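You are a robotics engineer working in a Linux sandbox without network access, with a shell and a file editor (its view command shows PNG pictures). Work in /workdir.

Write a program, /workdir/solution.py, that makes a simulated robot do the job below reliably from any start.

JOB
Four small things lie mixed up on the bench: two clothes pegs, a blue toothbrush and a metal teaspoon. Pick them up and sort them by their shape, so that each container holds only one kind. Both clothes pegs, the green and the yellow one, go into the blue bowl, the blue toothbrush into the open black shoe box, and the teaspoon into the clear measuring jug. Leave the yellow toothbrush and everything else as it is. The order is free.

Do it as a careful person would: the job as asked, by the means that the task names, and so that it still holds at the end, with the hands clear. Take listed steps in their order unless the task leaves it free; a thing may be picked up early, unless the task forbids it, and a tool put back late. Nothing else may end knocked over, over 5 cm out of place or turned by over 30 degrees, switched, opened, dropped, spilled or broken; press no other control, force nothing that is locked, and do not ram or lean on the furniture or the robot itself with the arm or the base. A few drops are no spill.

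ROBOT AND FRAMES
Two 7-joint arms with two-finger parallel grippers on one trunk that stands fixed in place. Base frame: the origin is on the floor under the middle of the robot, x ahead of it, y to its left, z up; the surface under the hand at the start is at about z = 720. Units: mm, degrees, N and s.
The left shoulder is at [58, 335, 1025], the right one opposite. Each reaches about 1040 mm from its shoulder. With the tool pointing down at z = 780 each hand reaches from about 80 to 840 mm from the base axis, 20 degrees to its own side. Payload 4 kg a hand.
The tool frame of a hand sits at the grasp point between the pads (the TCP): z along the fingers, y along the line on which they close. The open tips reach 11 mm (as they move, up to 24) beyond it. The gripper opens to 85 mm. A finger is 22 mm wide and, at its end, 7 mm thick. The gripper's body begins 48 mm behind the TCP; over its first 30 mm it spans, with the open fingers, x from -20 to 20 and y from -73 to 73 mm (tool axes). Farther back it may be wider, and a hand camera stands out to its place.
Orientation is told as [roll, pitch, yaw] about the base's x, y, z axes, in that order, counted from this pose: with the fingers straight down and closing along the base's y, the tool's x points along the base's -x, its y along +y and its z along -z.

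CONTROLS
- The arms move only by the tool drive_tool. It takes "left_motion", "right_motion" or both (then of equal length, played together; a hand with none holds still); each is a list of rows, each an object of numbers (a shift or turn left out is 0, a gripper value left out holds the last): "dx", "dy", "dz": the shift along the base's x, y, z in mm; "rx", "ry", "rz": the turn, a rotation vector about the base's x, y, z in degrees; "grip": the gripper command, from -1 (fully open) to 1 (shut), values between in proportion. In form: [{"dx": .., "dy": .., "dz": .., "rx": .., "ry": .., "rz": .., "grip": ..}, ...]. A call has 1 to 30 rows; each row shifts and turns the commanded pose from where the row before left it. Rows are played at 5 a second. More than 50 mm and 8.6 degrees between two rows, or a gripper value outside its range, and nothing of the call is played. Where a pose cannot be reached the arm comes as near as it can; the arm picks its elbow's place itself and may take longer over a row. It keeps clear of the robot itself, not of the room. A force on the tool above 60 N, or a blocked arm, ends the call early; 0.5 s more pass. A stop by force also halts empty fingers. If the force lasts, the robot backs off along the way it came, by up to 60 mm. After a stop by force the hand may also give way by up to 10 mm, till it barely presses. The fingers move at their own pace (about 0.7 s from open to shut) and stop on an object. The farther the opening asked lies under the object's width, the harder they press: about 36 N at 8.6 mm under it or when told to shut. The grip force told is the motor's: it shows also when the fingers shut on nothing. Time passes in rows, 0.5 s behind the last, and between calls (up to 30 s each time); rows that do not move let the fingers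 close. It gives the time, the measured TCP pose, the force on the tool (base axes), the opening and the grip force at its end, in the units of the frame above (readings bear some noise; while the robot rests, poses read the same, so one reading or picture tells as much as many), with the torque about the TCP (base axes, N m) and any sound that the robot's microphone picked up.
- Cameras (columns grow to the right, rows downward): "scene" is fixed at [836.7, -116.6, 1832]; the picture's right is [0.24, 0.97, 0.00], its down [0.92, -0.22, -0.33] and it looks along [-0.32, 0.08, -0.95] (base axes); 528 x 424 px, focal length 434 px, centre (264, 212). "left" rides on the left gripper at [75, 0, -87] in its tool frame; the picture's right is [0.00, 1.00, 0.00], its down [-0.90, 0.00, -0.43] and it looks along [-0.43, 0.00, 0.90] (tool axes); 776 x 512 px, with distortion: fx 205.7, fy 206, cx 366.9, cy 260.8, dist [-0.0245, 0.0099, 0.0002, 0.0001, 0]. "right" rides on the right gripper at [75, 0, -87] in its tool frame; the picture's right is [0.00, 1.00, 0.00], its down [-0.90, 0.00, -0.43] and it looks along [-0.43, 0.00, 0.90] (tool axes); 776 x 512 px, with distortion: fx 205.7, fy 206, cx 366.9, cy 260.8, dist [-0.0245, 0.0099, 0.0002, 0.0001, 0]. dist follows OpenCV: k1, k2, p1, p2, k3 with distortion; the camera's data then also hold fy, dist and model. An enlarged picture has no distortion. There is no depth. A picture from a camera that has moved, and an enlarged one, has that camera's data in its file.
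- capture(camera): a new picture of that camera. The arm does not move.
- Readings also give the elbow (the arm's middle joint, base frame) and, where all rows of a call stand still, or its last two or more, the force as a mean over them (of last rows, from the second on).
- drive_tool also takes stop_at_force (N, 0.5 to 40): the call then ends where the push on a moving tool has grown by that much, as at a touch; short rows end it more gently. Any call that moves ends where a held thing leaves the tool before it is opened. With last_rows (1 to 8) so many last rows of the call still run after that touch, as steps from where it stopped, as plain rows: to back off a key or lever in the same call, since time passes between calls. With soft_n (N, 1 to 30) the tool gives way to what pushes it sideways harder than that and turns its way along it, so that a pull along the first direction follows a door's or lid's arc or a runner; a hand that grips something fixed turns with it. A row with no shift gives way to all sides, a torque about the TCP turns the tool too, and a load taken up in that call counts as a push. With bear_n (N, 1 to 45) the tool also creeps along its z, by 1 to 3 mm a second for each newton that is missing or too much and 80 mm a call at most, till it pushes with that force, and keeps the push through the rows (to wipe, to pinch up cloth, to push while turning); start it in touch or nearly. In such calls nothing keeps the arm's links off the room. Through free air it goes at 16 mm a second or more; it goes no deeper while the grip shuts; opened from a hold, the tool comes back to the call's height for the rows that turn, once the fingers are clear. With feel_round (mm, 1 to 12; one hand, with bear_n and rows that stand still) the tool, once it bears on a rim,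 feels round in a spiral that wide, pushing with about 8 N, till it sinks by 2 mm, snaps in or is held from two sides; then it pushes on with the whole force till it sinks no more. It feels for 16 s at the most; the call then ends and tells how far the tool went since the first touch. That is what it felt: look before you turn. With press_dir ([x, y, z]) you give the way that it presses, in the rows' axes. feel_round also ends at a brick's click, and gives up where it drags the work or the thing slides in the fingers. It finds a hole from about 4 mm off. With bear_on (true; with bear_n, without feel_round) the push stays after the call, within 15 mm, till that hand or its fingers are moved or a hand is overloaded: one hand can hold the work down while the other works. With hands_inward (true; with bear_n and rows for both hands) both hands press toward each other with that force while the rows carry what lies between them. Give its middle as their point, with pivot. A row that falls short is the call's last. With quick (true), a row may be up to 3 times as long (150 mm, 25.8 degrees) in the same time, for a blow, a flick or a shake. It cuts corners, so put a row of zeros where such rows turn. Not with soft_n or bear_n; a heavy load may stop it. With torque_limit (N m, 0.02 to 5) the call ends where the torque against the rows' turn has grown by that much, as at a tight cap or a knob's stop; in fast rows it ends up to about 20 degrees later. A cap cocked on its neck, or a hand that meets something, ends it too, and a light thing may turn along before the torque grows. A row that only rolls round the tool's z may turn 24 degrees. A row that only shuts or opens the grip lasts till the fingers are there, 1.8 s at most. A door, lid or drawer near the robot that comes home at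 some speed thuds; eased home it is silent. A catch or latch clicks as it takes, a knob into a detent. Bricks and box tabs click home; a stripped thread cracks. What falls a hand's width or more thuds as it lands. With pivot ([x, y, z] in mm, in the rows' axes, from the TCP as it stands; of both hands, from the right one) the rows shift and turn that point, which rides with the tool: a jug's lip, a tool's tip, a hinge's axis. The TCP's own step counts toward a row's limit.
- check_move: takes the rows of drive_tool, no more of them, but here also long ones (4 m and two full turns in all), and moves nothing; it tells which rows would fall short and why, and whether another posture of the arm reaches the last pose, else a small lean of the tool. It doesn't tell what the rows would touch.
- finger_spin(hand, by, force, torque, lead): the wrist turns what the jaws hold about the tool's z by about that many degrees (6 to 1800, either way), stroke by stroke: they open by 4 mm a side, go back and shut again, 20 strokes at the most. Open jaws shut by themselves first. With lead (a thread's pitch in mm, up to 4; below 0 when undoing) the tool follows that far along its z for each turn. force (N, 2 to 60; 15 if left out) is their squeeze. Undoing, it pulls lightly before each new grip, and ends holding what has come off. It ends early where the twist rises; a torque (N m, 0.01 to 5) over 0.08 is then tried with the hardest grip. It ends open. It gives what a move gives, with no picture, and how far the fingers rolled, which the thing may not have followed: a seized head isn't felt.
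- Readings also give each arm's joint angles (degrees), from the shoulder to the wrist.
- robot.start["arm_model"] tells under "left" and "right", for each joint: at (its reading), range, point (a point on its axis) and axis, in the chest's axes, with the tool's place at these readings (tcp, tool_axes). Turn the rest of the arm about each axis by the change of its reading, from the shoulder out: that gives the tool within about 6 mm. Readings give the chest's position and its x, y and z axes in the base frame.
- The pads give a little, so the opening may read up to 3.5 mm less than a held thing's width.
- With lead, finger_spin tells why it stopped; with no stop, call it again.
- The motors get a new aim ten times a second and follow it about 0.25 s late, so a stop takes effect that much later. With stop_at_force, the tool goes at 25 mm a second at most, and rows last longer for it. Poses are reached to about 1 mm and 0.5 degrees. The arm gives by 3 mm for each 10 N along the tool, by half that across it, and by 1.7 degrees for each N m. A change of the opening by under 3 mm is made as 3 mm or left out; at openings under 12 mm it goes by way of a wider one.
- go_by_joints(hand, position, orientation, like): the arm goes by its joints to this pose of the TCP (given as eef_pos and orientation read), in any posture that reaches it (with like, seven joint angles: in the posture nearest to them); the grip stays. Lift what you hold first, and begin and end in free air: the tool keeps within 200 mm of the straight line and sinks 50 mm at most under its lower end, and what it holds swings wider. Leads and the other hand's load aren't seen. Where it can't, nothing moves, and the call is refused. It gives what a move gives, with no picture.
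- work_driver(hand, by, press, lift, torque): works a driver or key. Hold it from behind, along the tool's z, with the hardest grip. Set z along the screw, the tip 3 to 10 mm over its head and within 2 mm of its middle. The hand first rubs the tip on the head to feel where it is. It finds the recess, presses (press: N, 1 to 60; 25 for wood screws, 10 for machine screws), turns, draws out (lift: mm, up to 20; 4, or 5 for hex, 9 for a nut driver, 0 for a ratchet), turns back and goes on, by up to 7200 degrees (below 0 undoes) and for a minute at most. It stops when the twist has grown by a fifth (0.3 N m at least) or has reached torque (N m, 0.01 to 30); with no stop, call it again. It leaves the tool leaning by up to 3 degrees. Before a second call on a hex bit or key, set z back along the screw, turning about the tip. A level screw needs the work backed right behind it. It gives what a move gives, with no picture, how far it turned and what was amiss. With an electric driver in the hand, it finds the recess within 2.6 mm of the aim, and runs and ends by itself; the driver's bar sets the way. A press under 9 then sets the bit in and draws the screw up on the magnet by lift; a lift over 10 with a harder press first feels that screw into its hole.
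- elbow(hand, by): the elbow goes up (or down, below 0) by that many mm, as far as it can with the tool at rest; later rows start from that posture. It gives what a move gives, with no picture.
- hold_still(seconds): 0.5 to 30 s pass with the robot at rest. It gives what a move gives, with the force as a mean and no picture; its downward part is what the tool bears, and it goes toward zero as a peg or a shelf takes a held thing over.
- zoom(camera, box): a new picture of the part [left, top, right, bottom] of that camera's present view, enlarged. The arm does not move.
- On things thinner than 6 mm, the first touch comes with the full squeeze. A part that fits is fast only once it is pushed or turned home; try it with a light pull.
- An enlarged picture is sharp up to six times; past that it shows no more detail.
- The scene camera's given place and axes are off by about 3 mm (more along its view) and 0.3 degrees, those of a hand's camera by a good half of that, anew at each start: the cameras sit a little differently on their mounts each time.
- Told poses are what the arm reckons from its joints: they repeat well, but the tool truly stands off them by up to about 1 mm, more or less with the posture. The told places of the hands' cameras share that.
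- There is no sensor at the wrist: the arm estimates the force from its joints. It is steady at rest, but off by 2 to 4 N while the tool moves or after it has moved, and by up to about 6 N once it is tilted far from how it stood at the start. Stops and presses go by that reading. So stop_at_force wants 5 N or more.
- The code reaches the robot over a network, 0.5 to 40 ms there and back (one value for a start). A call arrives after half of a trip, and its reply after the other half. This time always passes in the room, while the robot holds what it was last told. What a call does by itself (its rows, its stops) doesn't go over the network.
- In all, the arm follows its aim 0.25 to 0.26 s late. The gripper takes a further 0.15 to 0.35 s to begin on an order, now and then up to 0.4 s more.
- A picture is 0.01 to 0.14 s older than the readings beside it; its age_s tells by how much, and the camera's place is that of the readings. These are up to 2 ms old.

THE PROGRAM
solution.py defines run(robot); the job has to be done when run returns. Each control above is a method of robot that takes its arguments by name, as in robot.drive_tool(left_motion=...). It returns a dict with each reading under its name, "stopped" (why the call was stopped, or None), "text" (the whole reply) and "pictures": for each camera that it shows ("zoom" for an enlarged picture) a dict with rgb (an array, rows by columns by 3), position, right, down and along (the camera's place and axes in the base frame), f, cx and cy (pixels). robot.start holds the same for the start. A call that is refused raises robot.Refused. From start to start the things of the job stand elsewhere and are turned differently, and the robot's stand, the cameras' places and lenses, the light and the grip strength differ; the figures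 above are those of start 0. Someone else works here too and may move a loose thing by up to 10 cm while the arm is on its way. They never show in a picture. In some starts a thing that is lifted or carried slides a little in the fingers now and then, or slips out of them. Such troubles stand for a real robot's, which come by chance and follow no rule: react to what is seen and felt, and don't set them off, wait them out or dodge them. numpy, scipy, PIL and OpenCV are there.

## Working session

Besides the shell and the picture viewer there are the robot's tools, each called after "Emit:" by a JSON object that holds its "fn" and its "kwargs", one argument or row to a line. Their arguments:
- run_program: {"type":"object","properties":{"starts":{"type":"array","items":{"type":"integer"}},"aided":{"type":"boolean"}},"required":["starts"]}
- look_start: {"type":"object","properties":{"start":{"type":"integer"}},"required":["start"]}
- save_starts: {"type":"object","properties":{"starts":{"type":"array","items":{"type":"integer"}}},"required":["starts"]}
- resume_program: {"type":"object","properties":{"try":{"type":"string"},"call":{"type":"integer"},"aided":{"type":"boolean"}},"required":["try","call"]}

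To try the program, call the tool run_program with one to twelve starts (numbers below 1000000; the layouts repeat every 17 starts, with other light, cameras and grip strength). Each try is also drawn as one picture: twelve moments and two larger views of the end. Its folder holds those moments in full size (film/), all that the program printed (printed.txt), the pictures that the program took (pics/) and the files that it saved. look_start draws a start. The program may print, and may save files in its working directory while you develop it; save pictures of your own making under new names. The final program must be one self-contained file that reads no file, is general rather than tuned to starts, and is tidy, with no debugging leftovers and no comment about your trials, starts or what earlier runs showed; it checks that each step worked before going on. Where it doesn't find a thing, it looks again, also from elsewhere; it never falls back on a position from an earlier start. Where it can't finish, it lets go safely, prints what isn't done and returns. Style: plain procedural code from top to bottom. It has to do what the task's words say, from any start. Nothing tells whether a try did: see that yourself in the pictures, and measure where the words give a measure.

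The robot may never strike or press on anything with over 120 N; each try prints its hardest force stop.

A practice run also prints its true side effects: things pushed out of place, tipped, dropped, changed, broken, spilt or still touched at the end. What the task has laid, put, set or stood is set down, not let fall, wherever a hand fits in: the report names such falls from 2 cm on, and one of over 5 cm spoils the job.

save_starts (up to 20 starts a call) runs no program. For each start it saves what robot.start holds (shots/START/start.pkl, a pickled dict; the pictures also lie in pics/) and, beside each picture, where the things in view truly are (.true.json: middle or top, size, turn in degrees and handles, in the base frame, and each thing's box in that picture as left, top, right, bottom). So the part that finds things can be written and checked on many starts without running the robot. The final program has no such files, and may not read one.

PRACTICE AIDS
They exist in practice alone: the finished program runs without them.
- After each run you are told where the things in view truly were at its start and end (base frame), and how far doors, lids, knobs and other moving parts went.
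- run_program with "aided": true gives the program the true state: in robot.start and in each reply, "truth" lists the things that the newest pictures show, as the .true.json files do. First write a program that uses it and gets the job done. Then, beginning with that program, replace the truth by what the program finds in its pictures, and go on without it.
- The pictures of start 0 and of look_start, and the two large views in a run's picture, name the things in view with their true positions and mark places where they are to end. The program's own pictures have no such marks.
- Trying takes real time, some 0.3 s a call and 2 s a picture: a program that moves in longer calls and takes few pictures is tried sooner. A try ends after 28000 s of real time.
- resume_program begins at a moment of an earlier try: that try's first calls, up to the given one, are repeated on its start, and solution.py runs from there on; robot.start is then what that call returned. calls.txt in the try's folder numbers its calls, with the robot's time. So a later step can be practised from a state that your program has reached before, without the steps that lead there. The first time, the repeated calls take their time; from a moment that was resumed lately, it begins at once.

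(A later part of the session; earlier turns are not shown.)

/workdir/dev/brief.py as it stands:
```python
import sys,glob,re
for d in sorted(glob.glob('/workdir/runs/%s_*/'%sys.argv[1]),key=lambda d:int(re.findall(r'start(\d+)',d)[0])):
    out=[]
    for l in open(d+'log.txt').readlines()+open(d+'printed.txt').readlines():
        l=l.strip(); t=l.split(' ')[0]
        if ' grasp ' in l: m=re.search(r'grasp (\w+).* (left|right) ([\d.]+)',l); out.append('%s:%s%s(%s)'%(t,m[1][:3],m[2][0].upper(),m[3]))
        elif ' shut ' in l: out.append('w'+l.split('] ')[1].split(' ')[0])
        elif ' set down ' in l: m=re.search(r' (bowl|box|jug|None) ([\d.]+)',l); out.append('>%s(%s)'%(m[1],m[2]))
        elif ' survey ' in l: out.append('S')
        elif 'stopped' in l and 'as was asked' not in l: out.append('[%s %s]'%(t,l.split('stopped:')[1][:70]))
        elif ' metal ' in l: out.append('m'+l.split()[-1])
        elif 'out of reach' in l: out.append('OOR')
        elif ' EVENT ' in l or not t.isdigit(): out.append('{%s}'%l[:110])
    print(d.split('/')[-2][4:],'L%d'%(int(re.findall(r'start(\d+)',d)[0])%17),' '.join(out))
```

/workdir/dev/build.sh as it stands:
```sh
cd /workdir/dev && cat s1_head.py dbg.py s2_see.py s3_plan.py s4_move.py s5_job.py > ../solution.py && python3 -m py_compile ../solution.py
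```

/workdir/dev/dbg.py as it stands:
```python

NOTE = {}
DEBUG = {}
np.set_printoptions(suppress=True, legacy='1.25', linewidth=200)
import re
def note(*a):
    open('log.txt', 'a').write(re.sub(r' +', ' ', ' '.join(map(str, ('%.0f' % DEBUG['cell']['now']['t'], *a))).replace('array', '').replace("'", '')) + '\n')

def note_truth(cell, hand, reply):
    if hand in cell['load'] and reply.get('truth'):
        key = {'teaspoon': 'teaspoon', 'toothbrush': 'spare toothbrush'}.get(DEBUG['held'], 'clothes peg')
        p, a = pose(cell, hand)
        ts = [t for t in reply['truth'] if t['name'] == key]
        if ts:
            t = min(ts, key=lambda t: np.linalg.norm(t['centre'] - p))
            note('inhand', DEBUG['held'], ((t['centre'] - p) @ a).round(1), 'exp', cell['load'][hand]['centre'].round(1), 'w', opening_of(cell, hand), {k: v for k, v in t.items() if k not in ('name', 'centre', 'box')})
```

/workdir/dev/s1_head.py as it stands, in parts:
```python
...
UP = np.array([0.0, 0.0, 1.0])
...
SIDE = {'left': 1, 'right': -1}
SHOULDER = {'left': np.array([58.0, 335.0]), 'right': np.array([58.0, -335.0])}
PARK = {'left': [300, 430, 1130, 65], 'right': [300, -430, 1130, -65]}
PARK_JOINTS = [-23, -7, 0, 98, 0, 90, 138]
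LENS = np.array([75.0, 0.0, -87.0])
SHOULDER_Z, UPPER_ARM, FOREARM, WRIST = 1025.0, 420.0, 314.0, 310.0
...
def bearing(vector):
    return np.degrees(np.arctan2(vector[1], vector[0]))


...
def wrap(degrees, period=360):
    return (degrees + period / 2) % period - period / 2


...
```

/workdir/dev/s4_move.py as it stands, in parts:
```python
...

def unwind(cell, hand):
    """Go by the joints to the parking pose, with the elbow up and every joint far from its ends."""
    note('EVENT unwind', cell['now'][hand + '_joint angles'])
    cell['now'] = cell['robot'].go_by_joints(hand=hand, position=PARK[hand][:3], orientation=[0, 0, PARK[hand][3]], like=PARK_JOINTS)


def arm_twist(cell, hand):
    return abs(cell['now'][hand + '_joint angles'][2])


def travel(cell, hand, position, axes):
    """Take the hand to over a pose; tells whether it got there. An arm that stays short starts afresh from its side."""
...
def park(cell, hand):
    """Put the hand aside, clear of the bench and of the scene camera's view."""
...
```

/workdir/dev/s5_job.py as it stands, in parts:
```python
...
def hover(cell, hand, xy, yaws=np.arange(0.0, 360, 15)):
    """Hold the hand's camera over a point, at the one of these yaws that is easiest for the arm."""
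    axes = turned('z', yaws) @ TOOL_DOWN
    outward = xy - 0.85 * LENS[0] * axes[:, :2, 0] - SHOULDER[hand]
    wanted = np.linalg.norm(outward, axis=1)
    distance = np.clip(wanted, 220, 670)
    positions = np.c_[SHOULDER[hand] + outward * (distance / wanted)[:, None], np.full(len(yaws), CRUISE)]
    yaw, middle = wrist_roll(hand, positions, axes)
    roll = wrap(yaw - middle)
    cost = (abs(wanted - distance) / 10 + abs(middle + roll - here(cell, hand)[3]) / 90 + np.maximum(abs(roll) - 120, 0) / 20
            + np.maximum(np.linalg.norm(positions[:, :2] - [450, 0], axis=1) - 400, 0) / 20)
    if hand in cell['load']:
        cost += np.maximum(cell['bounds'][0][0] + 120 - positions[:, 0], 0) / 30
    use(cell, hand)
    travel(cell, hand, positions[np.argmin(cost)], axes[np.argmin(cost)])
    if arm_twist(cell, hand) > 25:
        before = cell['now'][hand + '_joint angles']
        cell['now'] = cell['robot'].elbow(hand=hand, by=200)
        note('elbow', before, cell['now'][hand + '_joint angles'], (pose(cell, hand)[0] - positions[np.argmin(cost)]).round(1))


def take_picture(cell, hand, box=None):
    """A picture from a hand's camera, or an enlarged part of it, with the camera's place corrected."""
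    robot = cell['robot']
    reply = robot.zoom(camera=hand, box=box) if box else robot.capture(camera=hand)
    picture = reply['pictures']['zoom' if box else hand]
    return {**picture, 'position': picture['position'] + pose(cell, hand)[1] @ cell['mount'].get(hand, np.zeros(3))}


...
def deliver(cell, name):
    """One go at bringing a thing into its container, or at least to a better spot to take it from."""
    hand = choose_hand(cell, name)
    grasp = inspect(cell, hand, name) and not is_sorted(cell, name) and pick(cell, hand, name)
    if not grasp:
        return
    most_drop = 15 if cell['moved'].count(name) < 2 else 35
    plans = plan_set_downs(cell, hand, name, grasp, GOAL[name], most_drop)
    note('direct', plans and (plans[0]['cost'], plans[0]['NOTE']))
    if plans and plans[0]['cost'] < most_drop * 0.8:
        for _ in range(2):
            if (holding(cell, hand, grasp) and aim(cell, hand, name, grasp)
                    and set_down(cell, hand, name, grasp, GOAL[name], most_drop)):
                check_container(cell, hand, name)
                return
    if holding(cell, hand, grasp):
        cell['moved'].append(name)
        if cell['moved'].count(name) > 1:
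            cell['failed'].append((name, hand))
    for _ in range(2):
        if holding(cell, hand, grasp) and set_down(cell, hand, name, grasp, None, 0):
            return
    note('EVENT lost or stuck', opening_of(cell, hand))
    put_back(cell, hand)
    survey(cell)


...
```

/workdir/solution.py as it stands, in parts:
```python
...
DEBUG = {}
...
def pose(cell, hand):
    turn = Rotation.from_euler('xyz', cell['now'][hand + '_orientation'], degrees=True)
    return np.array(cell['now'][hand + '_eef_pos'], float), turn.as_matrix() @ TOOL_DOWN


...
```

```bash
cd /workdir && python3 dev/brief.py 016; grep -h elbow runs/016_*/log.txt | head -12
```

```text
start55 L4 {5 EVENT unwind [-113.4, 21.3, -116.9, 96.4, 18.8, 93.5, 110.8]} S 32:greL(0.0) w13.6 >bowl(0.4) 78:yelL(0.8) w13.6 >bowl(4.0) 135:tooR(0.0) w12.0 >box(0.0) {187 EVENT drag teaspoon 1.3 (-23.333333333333332, 90.0, 30.0, 16) [53. 53. 0.]} 224:teaR(8.5) w6.8 >None(0.5) 258:teaR(1.3) w8.0 [282  stopped in row 4 (right hand): the held thing left the tool; the comm] {284 EVENT lost or stuck 0.0} S 300:teaR(1.0) w8.0 >jug(6.3) m1121.0 S
start61 L10 S 23:greL(0.0) w13.6 >bowl(0.5) 71:yelL(0.0) w13.6 >bowl(6.5) 138:tooR(0.0) {153 EVENT doubt [0. 0.]} 160:tooR(0.0) w12.0 >box(0.0) 201:teaR(0.0) w8.3 >jug(6.7) m1200.0 S
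start67 L16 S 22:greL(0.0) w13.6 >bowl(0.4) 63:yelL(0.0) w13.6 >bowl(6.2) 126:tooR(0.5) w11.2 >box(0.0) 171:teaR(0.0) w8.0 >jug(6.3) m1444.0 S
start78 L10 S 24:greL(0.0) w13.6 >bowl(0.6) 68:yelL(0.0) w13.6 >bowl(6.3) 131:tooR(0.0) w12.0 >box(0.1) OOR 181:teaR(0.5) [193  stopped in row 14 (right hand): the arm was blocked (arm near the rob] 200:teaR(0.0) w8.0 >jug(6.7) m1308.0 {259 EVENT unwind [-139.5, 11.4, -126.7, 96.8, 9.3, 89.8, 127.3]} S
start95 L10 S 28:greL(0.0) w13.7 >bowl(0.5) 69:yelL(0.0) w13.7 >bowl(6.3) 129:tooR(0.0) w12.4 >box(0.0) 176:teaR(0.0) w7.9 >jug(6.7) m1332.0 S
start112 L10 S 24:greL(0.0) w13.6 >bowl(0.5) 75:yelL(0.0) w13.6 >bowl(6.5) S 148:tooR(0.0) w12.4 >box(0.0) OOR 198:teaR(0.5) w8.3 >jug(10.1) m511.0 S
24 elbow [42.6, 36.9, 27.1, 79.3, -17.0, 67.7, -73.9] [37.5, 35.9, 18.0, 79.0, -11.2, 66.7, -78.3] [-0.6 0.7 0.9]
52 elbow [-24.4, 30.4, -29.0, 92.7, 16.3, 61.3, 110.8] [-18.0, 28.7, -19.1, 92.9, 10.5, 60.2, 115.9] [ 0. -0.2 -0.3]
138 elbow [-98.2, -18.7, -101.0, 123.7, -22.3, 55.0, 130.1] [-109.9, -10.8, -119.3, 124.1, -12.3, 51.3, 118.1] [-0.3 -0.2 -0.6]
148 elbow [-70.3, -34.7, -83.8, 122.8, -38.0, 66.9, -55.2] [-116.4, -6.9, -156.1, 123.8, -3.7, 50.0, -97.4] [ 1.2 -0.2 0.4]
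173 elbow [-140.2, -49.4, -135.3, 61.8, -32.6, 80.5, 74.5] [-150.9, -44.7, -161.4, 62.4, -13.3, 75.0, 62.9] [-0.4 0.8 -0.5]
192 elbow [-129.9, -47.9, -131.6, 67.1, -34.6, 79.0, -5.7] [-148.9, -41.2, -173.1, 67.8, -5.0, 71.5, -24.5] [ 0.3 0.1 -0.3]
198 elbow [-101.8, -22.2, -145.9, 105.4, -14.5, 56.5, -38.0] [-112.7, -20.3, -160.6, 105.6, -8.0, 55.3, -44.3] [-0.2 -0.5 0.1]
224 elbow [-55.4, 12.3, -53.6, 115.2, 11.9, 58.2, -63.7] [-28.2, 7.6, -21.0, 116.0, 3.5, 57.2, -54.3] [ 0.1 -0.5 31.7]
24 elbow [29.2, 38.0, -32.1, 80.5, 20.6, 67.4, 56.0] [45.7, 34.0, -3.0, 81.2, 1.7, 64.8, 70.8] [-0.2 0.8 0.7]
32 elbow [79.0, 44.7, 40.0, 69.1, -27.6, 75.2, -101.1] [70.7, 41.8, 22.3, 68.7, -15.2, 72.0, -109.1] [1.4 0.2 0.7]
128 elbow [27.6, 30.3, -32.4, 93.9, 18.1, 60.9, 54.3] [30.6, 29.3, -27.7, 94.0, 15.3, 60.3, 56.8] [-0.1 0. -0.1]
284 elbow [67.2, 54.2, 35.4, 75.8, -0.6, 85.6, -133.6] [60.4, 51.7, 21.5, 75.5, 8.2, 86.1, -141.6] [ -3.5 195.2 -59.8]
```

```bash
cd /workdir && awk '$1>=176 && $1<=215' runs/016_start78/log.txt | grep -v -E "refit|still|hands|around|as much" | cut -c1-330; awk '$1>=195 && $1<=250' runs/016_start112/log.txt | grep -E "reach|grasp|set down|lowered|metal|travel" | cut -c1-260
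```

```text
180 right travel [ 282. -2. 930. -180. 0. 0.] off [-0. -0.2 0.1] J [-101.9, -22.3, -145.5, 105.4, -14.9, 56.7, -37.3] w 24.4
181 elbow [-101.9, -22.3, -145.5, 105.4, -14.9, 56.7, -37.3] [-112.1, -20.3, -159.4, 105.7, -8.6, 55.4, -43.5] [ 0.2 -0.2 0.1]
181 right out of reach (0, 35.0, -26, 0.0, 0.0, -40.0, 180.0, 6.3, 127) right hand would fall short: row 5 (row 5: the arm would meet the robots body; short by 90.0 mm and 0.0 degrees; another posture of the arm reaches the last pose)
181 grasp teaspoon right 0.5 (0, 35.0, -26, 0.0, 0.0, -32.0, 180.0, 6.1, 121)
186 right travel [ 309. -16. 930. -164. 9. -31.] off [0.3 0.4 1. ] J [-71.2, -17.2, -128.6, 127.7, 26.1, 20.2, -68.2] w 35.2
193 right stopped: stopped in row 14 (right hand): the arm was blocked (arm near the robots body); the commanded pose is now the measured one [308.5, -15.3, 797.6] [-0.9, -1.8, 0.2]
198 right travel [ 284. -22. 930. -165. 0. 0.] off [-0. -0.6 -0.5] J [-94.6, -23.1, -133.2, 107.9, -19.7, 57.2, -15.2] w 35.2
200 elbow [-94.6, -23.1, -133.2, 107.9, -19.7, 57.2, -15.2] [-121.0, -17.9, -168.9, 108.7, -4.0, 53.7, -31.2] [ 0.1 -0.5 -0.5]
200 grasp teaspoon right 0.0 (0, 35.0, -26, 0.0, 0.0, -40.0, 180.0, 6.3, 127)
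204 right travel [ 306. -16. 930. -164. 11. -38.] off [-0.2 0.2 0.4] J [-55.8, -24.3, -114.5, 133.0, 39.2, 11.7, -87.1] w 35.2
197 right travel [ 282. 0. 930. -180. 0. 0.] off [-0.7 -0.8 0. ] J [-101.8, -22.2, -145.9, 105.4, -14.5, 56.5, -38.0] w 23.6
198 right out of reach (0, 35.0, -26, 0.0, 0.0, -40.0, 180.0, 6.3, 131) right hand would fall short: row 5 (row 5: the arm would meet the robots body; short by 80.0 mm and 0.0 degrees; another posture of the arm reaches the last pose)
198 grasp teaspoon right 0.5 (0, 35.0, -26, 0.0, 0.0, -32.0, 180.0, 6.1, 124)
203 right travel [ 306. -16. 930. -164. 9. -31.] off [0.3 0.1 0. ] J [-70.7, -17.0, -128.6, 128.1, 26.3, 19.9, -69.1] w 34.9
222 right travel [ 366. -380. 963. -240. 0. 0.] off [-0.2 -1.1 -0.9] J [-55.4, 12.3, -53.6, 115.2, 11.9, 58.2, -63.7] w 8.3
224 set down teaspoon jug 10.1 (-16.0, 0.0, 90.0, 58.0, 10.0, 5)
231 right travel [ 398. -453. 992. -90. -26. 0.] off [ 0.7 1.1 -0.2] J [-25.8, 12.9, -33.3, 111.4, 36.3, 66.4, 65.1] w 8.3
238 lowered [ 0.2 -0.1 -0. ] 8.3 [2.0, 0.1, 3.5]
246 right travel [ 366. -384. 930. -240. 0. 0.] off [-0.2 0.2 0.1] J [-21.6, 9.9, -13.0, 119.9, 3.0, 50.4, -53.1] w 19.2
246 metal 511.0
```

```bash
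cd /workdir/dev && python3 - <<'E'
s=open('s4_move.py').read()
i=s.index('def unwind('); j=s.index('def arm_twist')
s=s[:i]+'''def swing(cell, hand, x, y, z, yaw):
    """Go by the joints to an upright pose high over the bench, ending with the elbow up and the arm untwisted."""
    note('EVENT swing', hand, round(z), cell['now'][hand + '_joint angles'][:3])
    outward = SIDE[hand] * bearing([x, y] - SHOULDER[hand])
    like = np.array([-outward, 15, 0, 95, 0, 70, wrap(180 + outward - SIDE[hand] * yaw)])
    try:
        cell['now'] = cell['robot'].go_by_joints(hand=hand, position=[x, y, z], orientation=[0, 0, wrap(yaw)], like=like.tolist())
    except cell['robot'].Refused as refusal:
        print(f'The {hand} arm keeps its posture: {refusal}')


'''+s[j:]
s=s.replace("unwind(cell, hand)","swing(cell, hand, *PARK[hand])")
open('s4_move.py','w').write(s)
s=open('s1_head.py').read().replace("PARK_JOINTS = [-23, -7, 0, 98, 0, 90, 138]\n",""); open('s1_head.py','w').write(s)
s=open('s5_job.py').read()
i=s.index("    travel(cell, hand, positions[np.argmin(cost)], axes[np.argmin(cost)])"); j=s.index('def take_picture')
s=s[:i]+'''    best = np.argmin(cost)
    if not travel(cell, hand, positions[best], axes[best]):
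        return
    if arm_twist(cell, hand) > 60 and hand not in cell['load']:
        park(cell, hand)
        swing(cell, hand, *(positions[best] + 60 * UP).tolist(), float(yaws[best]))
        travel(cell, hand, positions[best], axes[best])
    elif arm_twist(cell, hand) > 25:
        cell['now'] = cell['robot'].elbow(hand=hand, by=200)


'''+s[j:]
open('s5_job.py','w').write(s)
E
cd .. && sh dev/build.sh && python3 -c "import solution"
```

```text
(no output)
```

Emit:
{"fn": "run_program", "kwargs": {
  "starts": [129,146,106,70,82,73]
}}

```text
start 129: the program ran to its end; ended at 225 s after 114 calls; force stops 0; side effects: none; picture: runs/017_start129/film.png
truly, at the start (base frame, mm): clothes peg middle [565.0, 146.0, 725.0], turned 34.0 degrees; rinsing bowl middle [487.0, 313.0, 762.0], turned 104.0 degrees; clothes peg middle [283.0, 129.0, 725.0], turned -66.0 degrees; spare toothbrush middle [286.0, -177.0, 728.0], turned -99.0 degrees; shoe box middle [620.0, -40.0, 778.0], turned 0.0 degrees; teaspoon middle [345.0, -3.0, 727.0], turned 16.0 degrees; measuring jug middle [402.0, -453.0, 792.0], turned -76.0 degrees
truly, at the end (base frame, mm): clothes peg middle [489.0, 316.0, 729.0], turned -15.0 degrees; rinsing bowl middle [487.0, 313.0, 762.0], turned 104.0 degrees; clothes peg middle [489.0, 303.0, 738.0], turned -106.0 degrees; spare toothbrush middle [624.0, -40.0, 732.0], turned 180.0 degrees; shoe box middle [620.0, -40.0, 778.0], turned 0.0 degrees; teaspoon middle [397.0, -460.0, 787.0], turned 89.0 degrees; measuring jug middle [402.0, -453.0, 792.0], turned -76.0 degrees; desk fan vanes middle [660.0, -643.0, 985.0], turned to 0.0 degrees (shut 0.0, open 180.0)
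truly, parts that move: desk fan vanes turns from 0 (shut) to 180 (open) degrees: 0 at the start, 0 to 0 on the way, 0 at the end; peg arm turns from 0 (shut) to 13 (open) degrees: -0 at the start, -0 to -0 on the way, -0 at the end; peg arm turns from 0 (shut) to 13 (open) degrees: -0 at the start, -0 to -0 on the way, -0 at the end; peg arm turns from 0 (shut) to 13 (open) degrees: -0 at the start, -0 to -0 on the way, -0 at the end; peg arm turns from 0 (shut) to 13 (open) degrees: -0 at the start, -0 to -0 on the way, -0 at the end; peg arm turns from 0 (shut) to 13 (open) degrees: -0 at the start, -0 to -0 on the way, -0 at the end; peg arm turns from 0 (shut) to 13 (open) degrees: -0 at the start, -0 to -0 on the way, -0 at the end; peg arm turns from 0 (shut) to 13 (open) degrees: -0 at the start, -0 to -0 on the way, -0 at the end

start 146: the program ran to its end; ended at 264 s after 132 calls; force stops 0; side effects: none; picture: runs/017_start146/film.png
truly, at the start (base frame, mm): clothes peg middle [565.0, 146.0, 725.0], turned 34.0 degrees; rinsing bowl middle [487.0, 313.0, 762.0], turned 104.0 degrees; clothes peg middle [283.0, 129.0, 725.0], turned -66.0 degrees; spare toothbrush middle [286.0, -177.0, 728.0], turned -99.0 degrees; shoe box middle [620.0, -40.0, 778.0], turned 0.0 degrees; teaspoon middle [345.0, -3.0, 727.0], turned 16.0 degrees; measuring jug middle [402.0, -453.0, 792.0], turned -76.0 degrees; peg arm middle [574.0, 144.0, 725.0], turned to -0.0 degrees (shut 0.0, open 13.0); peg arm middle [280.0, 120.0, 725.0], turned to -0.0 degrees (shut 0.0, open 13.0)
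truly, at the end (base frame, mm): clothes peg middle [486.0, 312.0, 729.0], turned 75.0 degrees; rinsing bowl middle [487.0, 313.0, 762.0], turned 104.0 degrees; clothes peg middle [484.0, 311.0, 739.0], turned 12.0 degrees; spare toothbrush middle [623.0, -42.0, 732.0], turned 180.0 degrees; shoe box middle [620.0, -40.0, 778.0], turned 0.0 degrees; teaspoon middle [396.0, -458.0, 786.0], turned 91.0 degrees; measuring jug middle [402.0, -453.0, 792.0], turned -76.0 degrees; desk fan vanes middle [660.0, -643.0, 985.0], turned to 0.0 degrees (shut 0.0, open 180.0)
truly, parts that move: peg arm turns from 0 (shut) to 13 (open) degrees: -0 at the start, -0 to -0 on the way, -0 at the end; peg arm turns from 0 (shut) to 13 (open) degrees: -0 at the start, -0 to -0 on the way, -0 at the end; desk fan vanes turns from 0 (shut) to 180 (open) degrees: 0 at the start, 0 to 0 on the way, 0 at the end; peg arm turns from 0 (shut) to 13 (open) degrees: -0 at the start, -0 to -0 on the way, -0 at the end; peg arm turns from 0 (shut) to 13 (open) degrees: -0 at the start, -0 to -0 on the way, -0 at the end; peg arm turns from 0 (shut) to 13 (open) degrees: -0 at the start, -0 to -0 on the way, -0 at the end; peg arm turns from 0 (shut) to 13 (open) degrees: -0 at the start, -0 to -0 on the way, -0 at the end; peg arm turns from 0 (shut) to 13 (open) degrees: -0 at the start, -0 to -0 on the way, -0 at the end

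start 106: the program ran to its end; ended at 327 s after 161 calls; force stops 0; side effects: none; picture: runs/017_start106/film.png
truly, at the start (base frame, mm): clothes peg middle [383.0, -108.0, 725.0], turned -90.0 degrees; rinsing bowl middle [433.0, 266.0, 762.0], turned 84.0 degrees; clothes peg middle [422.0, -19.0, 725.0], turned 155.0 degrees; spare toothbrush middle [326.0, 69.0, 728.0], turned -89.0 degrees; shoe box middle [670.0, -40.0, 778.0], turned 0.0 degrees; teaspoon middle [608.0, 97.0, 727.0], turned 174.0 degrees; measuring jug middle [419.0, -333.0, 792.0], turned 25.0 degrees; peg arm middle [377.0, -115.0, 725.0], turned to -0.0 degrees (shut 0.0, open 13.0); peg arm middle [418.0, -10.0, 725.0], turned to -0.0 degrees (shut 0.0, open 13.0); wire drying stand middle [688.0, -385.0, 784.0], turned -90.0 degrees
truly, at the end (base frame, mm): clothes peg middle [432.0, 265.0, 729.0], turned -148.0 degrees; rinsing bowl middle [433.0, 266.0, 762.0], turned 84.0 degrees; clothes peg middle [428.0, 275.0, 739.0], turned 119.0 degrees; spare toothbrush middle [673.0, -42.0, 732.0], turned -180.0 degrees; shoe box middle [670.0, -40.0, 778.0], turned 0.0 degrees; teaspoon middle [393.0, -347.0, 778.0], turned 23.0 degrees; measuring jug middle [419.0, -333.0, 792.0], turned 25.0 degrees; peg arm middle [430.0, 285.0, 737.0], turned to -0.0 degrees (shut 0.0, open 13.0)
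truly, parts that move: peg arm turns from 0 (shut) to 13 (open) degrees: -0 at the start, -0 to -0 on the way, -0 at the end; peg arm turns from 0 (shut) to 13 (open) degrees: -0 at the start, -0 to -0 on the way, -0 at the end; peg arm turns from 0 (shut) to 13 (open) degrees: -0 at the start, -0 to -0 on the way, -0 at the end; peg arm turns from 0 (shut) to 13 (open) degrees: -0 at the start, -0 to -0 on the way, -0 at the end; peg arm turns from 0 (shut) to 13 (open) degrees: -0 at the start, -0 to -0 on the way, -0 at the end; peg arm turns from 0 (shut) to 13 (open) degrees: -0 at the start, -0 to -0 on the way, -0 at the end; peg arm turns from 0 (shut) to 13 (open) degrees: -0 at the start, -0 to -0 on the way, -0 at the end; peg arm turns from 0 (shut) to 13 (open) degrees: -0 at the start, -0 to -0 on the way, -0 at the end

start 70: the program ran to its end; ended at 244 s after 119 calls; force stops 0; side effects: none; picture: runs/017_start70/film.png
truly, at the start (base frame, mm): clothes peg middle [474.0, 67.0, 725.0], turned -177.0 degrees; rinsing bowl middle [510.0, 292.0, 762.0], turned 54.0 degrees; clothes peg middle [333.0, 92.0, 725.0], turned -116.0 degrees; spare toothbrush middle [306.0, -123.0, 728.0], turned -118.0 degrees; shoe box middle [620.0, -90.0, 778.0], turned 0.0 degrees; teaspoon middle [391.0, -160.0, 727.0], turned -85.0 degrees; measuring jug middle [335.0, -488.0, 792.0], turned -158.0 degrees; wire drying stand middle [638.0, -435.0, 784.0], turned -90.0 degrees; peg arm middle [467.0, 73.0, 725.0], turned to -0.0 degrees (shut 0.0, open 13.0); peg arm middle [324.0, 88.0, 725.0], turned to -0.0 degrees (shut 0.0, open 13.0)
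truly, at the end (base frame, mm): clothes peg middle [511.0, 289.0, 729.0], turned -179.0 degrees; rinsing bowl middle [510.0, 292.0, 762.0], turned 54.0 degrees; clothes peg middle [505.0, 297.0, 739.0], turned 92.0 degrees; spare toothbrush middle [621.0, -90.0, 732.0], turned -180.0 degrees; shoe box middle [620.0, -90.0, 778.0], turned 0.0 degrees; teaspoon middle [345.0, -497.0, 784.0], turned 73.0 degrees; measuring jug middle [335.0, -488.0, 792.0], turned -158.0 degrees
truly, parts that move: peg arm turns from 0 (shut) to 13 (open) degrees: -0 at the start, -0 to -0 on the way, -0 at the end; peg arm turns from 0 (shut) to 13 (open) degrees: -0 at the start, -0 to -0 on the way, -0 at the end; peg arm turns from 0 (shut) to 13 (open) degrees: -0 at the start, -0 to -0 on the way, -0 at the end; peg arm turns from 0 (shut) to 13 (open) degrees: -0 at the start, -0 to -0 on the way, -0 at the end; peg arm turns from 0 (shut) to 13 (open) degrees: -0 at the start, -0 to -0 on the way, -0 at the end; peg arm turns from 0 (shut) to 13 (open) degrees: -0 at the start, -0 to -0 on the way, -0 at the end; peg arm turns from 0 (shut) to 13 (open) degrees: -0 at the start, -0 to -0 on the way, -0 at the end; peg arm turns from 0 (shut) to 13 (open) degrees: -0 at the start, -0 to -0 on the way, -0 at the end

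start 82: the program ran to its end; ended at 235 s after 117 calls; force stops 0; side effects: none; picture: runs/017_start82/film.png
truly, at the start (base frame, mm): clothes peg middle [379.0, 298.0, 725.0], turned -99.0 degrees; rinsing bowl middle [552.0, 139.0, 762.0], turned -3.0 degrees; clothes peg middle [404.0, 109.0, 725.0], turned -57.0 degrees; spare toothbrush middle [300.0, 17.0, 728.0], turned -74.0 degrees; shoe box middle [620.0, -90.0, 778.0], turned 0.0 degrees; teaspoon middle [387.0, -160.0, 727.0], turned 94.0 degrees; measuring jug middle [333.0, -524.0, 792.0], turned 146.0 degrees; peg arm middle [402.0, 99.0, 725.0], turned to -0.0 degrees (shut 0.0, open 13.0); peg arm middle [372.0, 292.0, 725.0], turned to -0.0 degrees (shut 0.0, open 13.0)
truly, at the end (base frame, mm): clothes peg middle [556.0, 136.0, 729.0], turned -135.0 degrees; rinsing bowl middle [552.0, 139.0, 762.0], turned -3.0 degrees; clothes peg middle [528.0, 146.0, 731.0], turned 70.0 degrees; spare toothbrush middle [620.0, -91.0, 732.0], turned 180.0 degrees; shoe box middle [620.0, -90.0, 778.0], turned 0.0 degrees; teaspoon middle [340.0, -554.0, 787.0], turned 76.0 degrees; measuring jug middle [333.0, -524.0, 792.0], turned 146.0 degrees
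truly, parts that move: peg arm turns from 0 (shut) to 13 (open) degrees: -0 at the start, -0 to -0 on the way, -0 at the end; peg arm turns from 0 (shut) to 13 (open) degrees: -0 at the start, -0 to -0 on the way, -0 at the end; peg arm turns from 0 (shut) to 13 (open) degrees: -0 at the start, -0 to -0 on the way, -0 at the end; peg arm turns from 0 (shut) to 13 (open) degrees: -0 at the start, -0 to -0 on the way, -0 at the end; peg arm turns from 0 (shut) to 13 (open) degrees: -0 at the start, -0 to -0 on the way, -0 at the end; peg arm turns from 0 (shut) to 13 (open) degrees: -0 at the start, -0 to -0 on the way, -0 at the end; peg arm turns from 0 (shut) to 13 (open) degrees: -0 at the start, -0 to -0 on the way, -0 at the end; peg arm turns from 0 (shut) to 13 (open) degrees: -0 at the start, -0 to -0 on the way, -0 at the end

start 73: the program ran to its end; ended at 263 s after 129 calls; force stops 0; side effects: none; picture: runs/017_start73/film.png
truly, at the start (base frame, mm): clothes peg middle [554.0, 163.0, 725.0], turned -3.0 degrees; rinsing bowl middle [609.0, 351.0, 762.0], turned -162.0 degrees; clothes peg middle [328.0, 246.0, 725.0], turned -87.0 degrees; spare toothbrush middle [433.0, 121.0, 728.0], turned -56.0 degrees; shoe box middle [670.0, 10.0, 778.0], turned 0.0 degrees; teaspoon middle [464.0, -182.0, 727.0], turned 17.0 degrees; measuring jug middle [418.0, -374.0, 792.0], turned 25.0 degrees; peg arm middle [322.0, 239.0, 725.0], turned to -0.0 degrees (shut 0.0, open 13.0); peg arm middle [561.0, 156.0, 725.0], turned to -0.0 degrees (shut 0.0, open 13.0); wire drying stand middle [688.0, -335.0, 784.0], turned -90.0 degrees
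truly, at the end (base frame, mm): clothes peg middle [611.0, 352.0, 729.0], turned 92.0 degrees; rinsing bowl middle [609.0, 351.0, 762.0], turned -162.0 degrees; clothes peg middle [619.0, 352.0, 740.0], turned -2.0 degrees; spare toothbrush middle [673.0, 8.0, 732.0], turned -179.0 degrees; shoe box middle [670.0, 10.0, 778.0], turned 0.0 degrees; teaspoon middle [396.0, -395.0, 785.0], turned 58.0 degrees; measuring jug middle [418.0, -374.0, 792.0], turned 25.0 degrees
truly, parts that move: peg arm turns from 0 (shut) to 13 (open) degrees: -0 at the start, -0 to -0 on the way, -0 at the end; peg arm turns from 0 (shut) to 13 (open) degrees: -0 at the start, -0 to -0 on the way, -0 at the end; peg arm turns from 0 (shut) to 13 (open) degrees: -0 at the start, -0 to -0 on the way, -0 at the end; peg arm turns from 0 (shut) to 13 (open) degrees: 2.9 at the start, 2.9 to 2.9 on the way, 2.9 at the end; peg arm turns from 0 (shut) to 13 (open) degrees: 2.5 at the start, 2.5 to 2.5 on the way, 2.5 at the end; peg arm turns from 0 (shut) to 13 (open) degrees: 2.5 at the start, 2.5 to 2.5 on the way, 2.5 at the end; peg arm turns from 0 (shut) to 13 (open) degrees: 2.6 at the start, 2.6 to 2.6 on the way, 2.6 at the end; peg arm turns from 0 (shut) to 13 (open) degrees: 2.6 at the start, 2.6 to 2.6 on the way, 2.6 at the end
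```

```bash
cd /workdir && python3 dev/brief.py 017
```

```text
start70 L2 {5 EVENT swing right 1130 [-111.5, 23.0, -117.7]} S 29:greL(3.1) w14.0 >bowl(1.2) 71:yelL(0.0) w13.6 >bowl(6.5) 145:tooR(0.0) w11.9 >box(0.0) 190:teaR(1.4) w8.4 >jug(7.3) m1284.0 S
start73 L5 S 23:greL(5.4) w13.5 >bowl(2.0) 68:yelL(0.0) w13.5 >bowl(6.5) 133:tooR(0.0) w11.9 >box(1.0) 179:teaR(2.9) w7.3 >None(0.5) 214:teaR(0.0) w8.1 >jug(6.3) m1392.0 S
start82 L14 S 23:greL(0.0) w13.6 >bowl(0.4) 67:yelL(1.5) w13.6 >bowl(4.2) 131:tooR(0.0) w12.2 >box(0.0) 178:teaR(0.0) w8.2 >jug(8.0) m1248.0 S
start106 L4 S 26:greL(0.0) {42 EVENT doubt [0. 1.]} 50:greL(1.9) w13.7 >bowl(1.2) 94:yelL(0.8) w13.7 >bowl(3.9) 156:tooR(0.0) w12.0 >box(0.0) {208 EVENT drag teaspoon 0.9 (-23.333333333333332, 90.0, 15.0, 15) [53. 53. 0.]} 245:teaR(7.2) w7.6 >None(0.5) 280:teaR(0.7) w8.0 >jug(6.3) m1075.0 S
start129 L10 S 25:greL(0.0) w13.6 >bowl(0.6) 68:yelL(0.0) w13.6 >bowl(6.1) 130:tooR(0.0) w12.1 >box(0.0) 175:teaR(0.0) w8.0 >jug(6.7) m1211.0 S
start146 L10 S 23:greL(0.0) w13.5 >bowl(0.6) 69:yelL(0.0) w13.5 >bowl(6.5) 131:tooR(0.0) {147 EVENT doubt [0. 0.]} 154:tooR(0.0) w11.9 >box(0.0) 194:teaR(0.0) w8.1 >jug(6.7) {248 EVENT swing right 990 [67.6, -26.8, 55.8]} m1250.0 S
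```

```bash
cd /workdir && cat > dev/stress.py <<'E'


# ---- development only: drop things on purpose to exercise the recovery
import time as _time
_rng = np.random.default_rng(int(_time.time() * 1000) % 2 ** 31)
_drive, _pick = drive, pick
_count = {}
def pick(cell, hand, name):
    g = _pick(cell, hand, name)
    DEBUG['slip'] = None
    if g:
        _count[name] = _count.get(name, 0) + 1
        if _count[name] <= (1 if name == 'green peg' else 2): DEBUG['slip'] = int(_rng.integers(3, 28))
    return g
def drive(cell, hand, rows, **o):
    k = DEBUG.get('slip')
    if hand in cell['load'] and k is not None and 'grip' not in rows[0]:
        if len(rows) >= k:
            _drive(cell, hand, rows[:k], **o); DEBUG['slip'] = None
            note('EVENT dropped at', pose(cell, hand)[0].round())
            _drive(cell, hand, [{'grip': -1}]); _drive(cell, hand, [{'grip': 1}])
            return False
        DEBUG['slip'] = k - len(rows)
    return _drive(cell, hand, rows, **o)
E
sh dev/build.sh && cat dev/stress.py >> solution.py && sed -i "s/    note('EVENT lost or stuck', opening_of(cell, hand))/    note('lost or stuck', opening_of(cell, hand))/" dev/s5_job.py solution.py
```

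```text
(no output)
```

Emit:
{"fn": "run_program", "kwargs": {
  "starts": [102,104,109,110,115,116],
  "aided": true
}}

```text
start 102: the program ran to its end; ended at 397 s after 189 calls; force stops 0; side effects: none; picture: runs/018_start102/film.png
truly, at the start (base frame, mm): clothes peg middle [429.0, 240.0, 725.0], turned 67.0 degrees; rinsing bowl middle [644.0, 263.0, 762.0], turned 7.0 degrees; clothes peg middle [530.0, 142.0, 725.0], turned -169.0 degrees; spare toothbrush middle [438.0, 49.0, 728.0], turned -74.0 degrees; shoe box middle [735.0, -29.0, 778.0], turned 98.0 degrees; teaspoon middle [521.0, 8.0, 727.0], turned 85.0 degrees; measuring jug middle [438.0, -316.0, 792.0], turned -70.0 degrees; peg arm middle [438.0, 244.0, 725.0], turned to -0.0 degrees (shut 0.0, open 13.0)
truly, at the end (base frame, mm): clothes peg middle [633.0, 128.0, 725.0], turned 15.0 degrees; rinsing bowl middle [613.0, 296.0, 762.0], turned 4.0 degrees; clothes peg middle [621.0, 294.0, 729.0], turned 136.0 degrees; spare toothbrush middle [737.0, -74.0, 732.0], turned -114.0 degrees; shoe box middle [735.0, -29.0, 778.0], turned 98.0 degrees; teaspoon middle [440.0, -289.0, 774.0], turned -56.0 degrees; measuring jug middle [438.0, -316.0, 792.0], turned -70.0 degrees
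truly, parts that move: peg arm turns from 0 (shut) to 13 (open) degrees: -0 at the start, -0 to -0 on the way, -0 at the end; peg arm turns from 0 (shut) to 13 (open) degrees: -0 at the start, -0 to -0 on the way, -0 at the end; peg arm turns from 0 (shut) to 13 (open) degrees: -0 at the start, -0 to -0 on the way, -0 at the end; peg arm turns from 0 (shut) to 13 (open) degrees: -0 at the start, -0 to -0 on the way, -0 at the end; peg arm turns from 0 (shut) to 13 (open) degrees: -0 at the start, -0 to -0 on the way, -0 at the end; peg arm turns from 0 (shut) to 13 (open) degrees: -0 at the start, -0 to -0 on the way, -0 at the end; peg arm turns from 0 (shut) to 13 (open) degrees: -0 at the start, -0 to -0 on the way, -0 at the end; peg arm turns from 0 (shut) to 13 (open) degrees: -0 at the start, -0 to -0 on the way, -0 at the end
Not done: the green peg is not in the bowl.

start 104: the program ran to its end; ended at 291 s after 152 calls; force stops 0; side effects: none; picture: runs/018_start104/film.png
truly, at the start (base frame, mm): clothes peg middle [474.0, 67.0, 725.0], turned -177.0 degrees; rinsing bowl middle [510.0, 292.0, 762.0], turned 54.0 degrees; clothes peg middle [333.0, 92.0, 725.0], turned -116.0 degrees; spare toothbrush middle [306.0, -123.0, 728.0], turned -118.0 degrees; shoe box middle [620.0, -90.0, 778.0], turned 0.0 degrees; teaspoon middle [391.0, -160.0, 727.0], turned -85.0 degrees; measuring jug middle [335.0, -488.0, 792.0], turned -158.0 degrees; peg arm middle [467.0, 73.0, 725.0], turned to -0.0 degrees (shut 0.0, open 13.0); peg arm middle [324.0, 88.0, 725.0], turned to -0.0 degrees (shut 0.0, open 13.0); wire drying stand middle [638.0, -435.0, 784.0], turned -90.0 degrees
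truly, at the end (base frame, mm): clothes peg middle [497.0, 275.0, 731.0], turned 141.0 degrees; rinsing bowl middle [510.0, 292.0, 762.0], turned 54.0 degrees; clothes peg middle [513.0, 287.0, 729.0], turned -38.0 degrees; spare toothbrush middle [623.0, -93.0, 732.0], turned 175.0 degrees; shoe box middle [620.0, -90.0, 778.0], turned 0.0 degrees; teaspoon middle [371.0, -467.0, 785.0], turned 140.0 degrees; measuring jug middle [336.0, -488.0, 792.0], turned -158.0 degrees
truly, parts that move: peg arm turns from 0 (shut) to 13 (open) degrees: -0 at the start, -0 to -0 on the way, -0 at the end; peg arm turns from 0 (shut) to 13 (open) degrees: -0 at the start, -0 to -0 on the way, -0 at the end; peg arm turns from 0 (shut) to 13 (open) degrees: -0 at the start, -0 to -0 on the way, -0 at the end; peg arm turns from 0 (shut) to 13 (open) degrees: -0 at the start, -0 to -0 on the way, -0 at the end; peg arm turns from 0 (shut) to 13 (open) degrees: -0 at the start, -0 to -0 on the way, -0 at the end; peg arm turns from 0 (shut) to 13 (open) degrees: -0 at the start, -0 to -0 on the way, -0 at the end; peg arm turns from 0 (shut) to 13 (open) degrees: -0 at the start, -0 to -0 on the way, -0 at the end; peg arm turns from 0 (shut) to 13 (open) degrees: 0 at the start, 0 to 0 on the way, -0 at the end

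start 109: the program ran to its end; ended at 409 s after 208 calls; force stops 0; side effects: none; picture: runs/018_start109/film.png
truly, at the start (base frame, mm): clothes peg middle [426.0, 235.0, 725.0], turned -119.0 degrees; rinsing bowl middle [562.0, 402.0, 762.0], turned -33.0 degrees; clothes peg middle [501.0, 157.0, 725.0], turned -73.0 degrees; spare toothbrush middle [407.0, -137.0, 728.0], turned 57.0 degrees; shoe box middle [720.0, -40.0, 778.0], turned 0.0 degrees; teaspoon middle [447.0, 81.0, 727.0], turned 8.0 degrees; measuring jug middle [464.0, -394.0, 792.0], turned 127.0 degrees; peg arm middle [417.0, 232.0, 725.0], turned to -0.0 degrees (shut 0.0, open 13.0); peg arm middle [497.0, 148.0, 725.0], turned to -0.0 degrees (shut 0.0, open 13.0)
truly, at the end (base frame, mm): clothes peg middle [560.0, 415.0, 729.0], turned 176.0 degrees; rinsing bowl middle [562.0, 402.0, 762.0], turned -33.0 degrees; clothes peg middle [557.0, 393.0, 736.0], turned 95.0 degrees; spare toothbrush middle [656.0, -94.0, 729.0], turned 21.0 degrees; shoe box middle [720.0, -40.0, 778.0], turned 0.0 degrees; teaspoon middle [474.0, -425.0, 786.0], turned 94.0 degrees; measuring jug middle [464.0, -394.0, 792.0], turned 127.0 degrees
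truly, parts that move: peg arm turns from 0 (shut) to 13 (open) degrees: -0 at the start, -0 to -0 on the way, -0 at the end; peg arm turns from 0 (shut) to 13 (open) degrees: -0 at the start, -0 to -0 on the way, -0 at the end; peg arm turns from 0 (shut) to 13 (open) degrees: -0 at the start, -0 to -0 on the way, -0 at the end; peg arm turns from 0 (shut) to 13 (open) degrees: -0 at the start, -0 to -0 on the way, -0 at the end; peg arm turns from 0 (shut) to 13 (open) degrees: -0 at the start, -0 to -0 on the way, -0 at the end; peg arm turns from 0 (shut) to 13 (open) degrees: -0 at the start, -0 to -0 on the way, -0 at the end; peg arm turns from 0 (shut) to 13 (open) degrees: -0 at the start, -0 to -0 on the way, -0 at the end; peg arm turns from 0 (shut) to 13 (open) degrees: -0 at the start, -0 to -0 on the way, -0 at the end

start 110: the program ran to its end; ended at 441 s after 230 calls; force stops 0; side effects: none; picture: runs/018_start110/film.png
truly, at the start (base frame, mm): clothes peg middle [588.0, 66.0, 725.0], turned -87.0 degrees; rinsing bowl middle [508.0, 378.0, 762.0], turned 98.0 degrees; clothes peg middle [540.0, 54.0, 725.0], turned -75.0 degrees; spare toothbrush middle [316.0, -108.0, 728.0], turned -91.0 degrees; shoe box middle [670.0, -90.0, 778.0], turned 0.0 degrees; teaspoon middle [445.0, -247.0, 727.0], turned 25.0 degrees; measuring jug middle [376.0, -429.0, 792.0], turned 166.0 degrees
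truly, at the end (base frame, mm): clothes peg middle [527.0, 372.0, 729.0], turned -101.0 degrees; rinsing bowl middle [508.0, 378.0, 762.0], turned 98.0 degrees; clothes peg middle [529.0, 370.0, 739.0], turned 76.0 degrees; spare toothbrush middle [684.0, -115.0, 732.0], turned -175.0 degrees; shoe box middle [670.0, -90.0, 778.0], turned 0.0 degrees; teaspoon middle [422.0, -414.0, 872.0], turned -58.0 degrees; measuring jug middle [376.0, -429.0, 792.0], turned 166.0 degrees
truly, parts that move: peg arm turns from 0 (shut) to 13 (open) degrees: -0 at the start, -0 to -0 on the way, -0 at the end; peg arm turns from 0 (shut) to 13 (open) degrees: -0 at the start, -0 to -0 on the way, -0 at the end; peg arm turns from 0 (shut) to 13 (open) degrees: -0 at the start, -0 to -0 on the way, -0 at the end; peg arm turns from 0 (shut) to 13 (open) degrees: -0 at the start, -0 to -0 on the way, -0 at the end; peg arm turns from 0 (shut) to 13 (open) degrees: -0 at the start, -0 to -0 on the way, -0 at the end; peg arm turns from 0 (shut) to 13 (open) degrees: -0 at the start, -0 to -0 on the way, -0 at the end; peg arm turns from 0 (shut) to 13 (open) degrees: -0 at the start, -0 to -0 on the way, -0 at the end; peg arm turns from 0 (shut) to 13 (open) degrees: -0 at the start, -0 to -0 on the way, -0 at the end

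start 115: the program ran to its end; ended at 1348 s after 829 calls; force stops 0; side effects: peg on the floor; picture: runs/018_start115/film.png
truly, at the start (base frame, mm): clothes peg middle [334.0, 240.0, 725.0], turned -13.0 degrees; rinsing bowl middle [503.0, 363.0, 762.0], turned -166.0 degrees; clothes peg middle [612.0, 120.0, 725.0], turned 159.0 degrees; spare toothbrush middle [383.0, 98.0, 728.0], turned -94.0 degrees; shoe box middle [670.0, -40.0, 778.0], turned 0.0 degrees; teaspoon middle [404.0, -82.0, 727.0], turned -98.0 degrees; measuring jug middle [403.0, -401.0, 792.0], turned 122.0 degrees; peg arm middle [340.0, 232.0, 725.0], turned to -0.0 degrees (shut 0.0, open 13.0); peg arm middle [608.0, 129.0, 725.0], turned to -0.0 degrees (shut 0.0, open 13.0)
truly, at the end (base frame, mm): rinsing bowl middle [503.0, 363.0, 762.0], turned -166.0 degrees; clothes peg middle [513.0, 355.0, 729.0], turned 53.0 degrees; spare toothbrush middle [665.0, -45.0, 732.0], turned -115.0 degrees; shoe box middle [670.0, -40.0, 778.0], turned 0.0 degrees; teaspoon middle [412.0, -437.0, 786.0], turned 91.0 degrees; measuring jug middle [403.0, -401.0, 792.0], turned 122.0 degrees
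truly, parts that move: peg arm turns from 0 (shut) to 13 (open) degrees: -0 at the start, -0 to -0 on the way, -0 at the end; peg arm turns from 0 (shut) to 13 (open) degrees: -0 at the start, -0 to -0 on the way, -0 at the end; peg arm turns from 0 (shut) to 13 (open) degrees: -0 at the start, -0 to -0 on the way, -0 at the end; peg arm turns from 0 (shut) to 13 (open) degrees: -0 at the start, -0 to -0 on the way, -0 at the end; desk fan speed dial turns from 0 (shut) to 120 (open) degrees: 0 at the start, 0 to 0 on the way, 0 at the end; desk fan vanes turns from 0 (shut) to 180 (open) degrees: 0 at the start, 0 to 0 on the way, 0 at the end
Not done: the green peg is not in the bowl.

start 116: the program ran to its end; ended at 510 s after 283 calls; force stops 1, the hardest at 60 N; side effects: fan was pushed out of place; picture: runs/018_start116/film.png
truly, at the start (base frame, mm): clothes peg middle [379.0, 298.0, 725.0], turned -99.0 degrees; rinsing bowl middle [552.0, 139.0, 762.0], turned -3.0 degrees; clothes peg middle [404.0, 109.0, 725.0], turned -57.0 degrees; spare toothbrush middle [300.0, 17.0, 728.0], turned -74.0 degrees; shoe box middle [620.0, -90.0, 778.0], turned 0.0 degrees; teaspoon middle [387.0, -160.0, 727.0], turned 94.0 degrees; measuring jug middle [333.0, -524.0, 792.0], turned 146.0 degrees; peg arm middle [402.0, 99.0, 725.0], turned to -0.0 degrees (shut 0.0, open 13.0); peg arm middle [372.0, 292.0, 725.0], turned to -0.0 degrees (shut 0.0, open 13.0); wire drying stand middle [638.0, -435.0, 784.0], turned -90.0 degrees
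truly, at the end (base frame, mm): rinsing bowl middle [572.0, 115.0, 762.0], turned -9.0 degrees; clothes peg middle [575.0, 108.0, 739.0], turned -35.0 degrees; spare toothbrush middle [631.0, -101.0, 732.0], turned -161.0 degrees; shoe box middle [620.0, -90.0, 778.0], turned 0.0 degrees; teaspoon middle [532.0, -491.0, 851.0], turned -17.0 degrees; measuring jug middle [333.0, -524.0, 792.0], turned 146.0 degrees
truly, parts that move: peg arm turns from 0 (shut) to 13 (open) degrees: -0 at the start, -0 to -0 on the way, -0 at the end; peg arm turns from 0 (shut) to 13 (open) degrees: -0 at the start, -0 to -0 on the way, -0 at the end; peg arm turns from 0 (shut) to 13 (open) degrees: -0 at the start, -0 to -0 on the way, -0 at the end; peg arm turns from 0 (shut) to 13 (open) degrees: -0 at the start, -0 to -0 on the way, -0 at the end; peg arm turns from 0 (shut) to 13 (open) degrees: -0 at the start, -0 to -0 on the way, -0 at the end; peg arm turns from 0 (shut) to 13 (open) degrees: -0 at the start, -0 to -0 on the way, -0 at the end; peg arm turns from 0 (shut) to 13 (open) degrees: -0 at the start, -0 to -0 on the way, -0 at the end; peg arm turns from 0 (shut) to 13 (open) degrees: -0 at the start, -0 to -0 on the way, -0 at the end
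```

```bash
cd /workdir && sh dev/build.sh; python3 dev/brief.py 018 | sed 's/EVENT //g'
```

```text
start102 L0 S 22:greL(0.0) w13.5 {42 dropped at [575. 213. 929.]} S 253:yelL(0.0) w13.5 >bowl(0.9) {281 dropped at [584. 290. 930.]} S 304:tooR(0.0) w11.9 >box(2.3) {327 dropped at [696. -54. 933.]} S 345:teaR(0.0) w8.2 >jug(6.3) {373 dropped at [ 460. -350. 998.]} S S m713.0 S {Not done: the green peg is not in the bowl.}
start104 L2 S 27:greL(3.2) w13.5 {48 dropped at [466. 72. 858.]} S 69:greL(4.5) w9.9 >bowl(1.5) 113:yelL(0.0) w13.5 >bowl(6.3) {150 dropped at [528. 320. 930.]} S {169 swing right 990 [73.3, -31.2, 54.9]} 181:tooR(0.0) w12.0 >box(0.0) {207 dropped at [618. -89. 930.]} S 225:teaR(2.0) w8.1 >jug(7.3) {257 dropped at [ 359. -453. 997.]} S S m677.0 S
start109 L7 S 24:greL(0.0) w13.6 >bowl(1.8) {53 dropped at [503. 389. 930.]} S 72:yelL(0.0) w13.6 {94 dropped at [500. 271. 929.]} S 111:yelL(0.0) w13.6 {137 dropped at [476. 327. 930.]} S 154:yelL(0.3) w13.6 >bowl(5.3) 222:tooR(0.0) w12.4 >box(1.0) [248  stopped in row 5 (right hand): the held thing left the tool; the comm] {248 dropped at [699. -59. 932.]} S 266:teaR(0.0) w8.0 [289  stopped in row 5 (right hand): the held thing left the tool; the comm] {289 dropped at [407. 76. 899.]} S 310:teaR(0.0) w8.0 {338 dropped at [ 444. -227. 974.]} S 358:teaR(0.0) w8.0 >jug(6.3) m1354.0 S
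start110 L8 S 27:greL(1.8) w13.5 {49 dropped at [547. 209. 929.]} S 69:greL(0.0) w13.5 >bowl(1.4) 115:yelL(1.5) w13.5 {139 dropped at [516. 137. 931.]} S 157:yelL(0.0) w13.5 >bowl(6.5) {191 dropped at [467. 386. 930.]} S {212 swing right 990 [75.7, -32.5, 54.6]} 223:tooR(0.0) w11.9 {247 dropped at [ 396. -120. 930.]} S 263:tooR(0.0) w11.6 >box(0.0) {289 dropped at [675. -92. 922.]} S 309:teaR(4.0) {324 doubt [1. 1.]} 329:teaR(4.0) w8.1 >None(0.4) {352 dropped at [ 426. -100. 890.]} S {374 swing right 990 [78.4, -34.7, 53.4]} 379:teaR(2.0) w8.1 >jug(10.0) {410 dropped at [ 415. -402. 991.]} S S m635.0 S
start115 L13 S 23:greL(0.0) w13.6 {44 dropped at [334. 237. 929.]} S S S S S S m0.0 S m0.0 S S S m0.0 S S S {762 swing left 990 [46.5, -16.8, 50.4]} S m0.0 S m0.0 S m0.0 1018:yelL(2.3) w13.6 {1039 dropped at [602. 126. 900.]} S 1058:yelL(0.0) w10.0 >bowl(1.2) {1082 dropped at [476. 380. 930.]} S 1110:tooR(0.0) w12.1 >box(0.0) {1135 dropped at [668. -92. 930.]} S S 1170:teaR(1.4) w8.0 [1192  stopped in row 7 (right hand): the held thing left the tool; the comm] S 1212:teaR(0.6) w8.3 {1233 dropped at [414. 47. 860.]} S 1256:teaR(0.7) {1272 doubt [0.16 0. ]} {1284 swing right 990 [88.2, -42.3, 49.8]} 1296:teaR(0.7) w8.3 >jug(6.4) m1077.0 S {Not done: the green peg is not in the bowl.}
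start116 L14 S 24:greL(0.0) w13.6 {47 dropped at [502. 235. 929.]} S 69:greL(3.9) w13.6 >bowl(1.2) 122:yelL(0.0) w13.6 {147 dropped at [472. 138. 929.]} S 164:yelL(0.0) w13.6 >bowl(5.8) {196 dropped at [569. 152. 931.]} S S 237:tooR(0.0) w12.1 {260 dropped at [365. -16. 929.]} S 277:tooR(0.6) w12.7 >box(0.0) {301 dropped at [ 635. -100. 930.]} S 319:teaR(0.1) w8.4 {341 dropped at [ 561. -495. 980.]} S S {366 short [3. 4. 3.] t_finger_force: 0.1 / right_joint angles: [-8.2, 51.3, 43.1, 55.9, -31.6, 81.3, -16} {373 short [-5. -4. -4.] 18.9 / right_finger_force: 0.1 / right_joint angles: [9.8, 1.5, 22.2, 130.6, -2.} S {428 short [3. 2. 4.] t_finger_force: 0.1 / right_joint angles: [-11.4, 62.7, 68.1, 42.5, -55.0, 94.6, -9} {434 swing right 990 [40.2, -16.0, 45.1]} S [504  stopped in row 21 (right hand): the force on the tool passed its limi] m787.0 S
```

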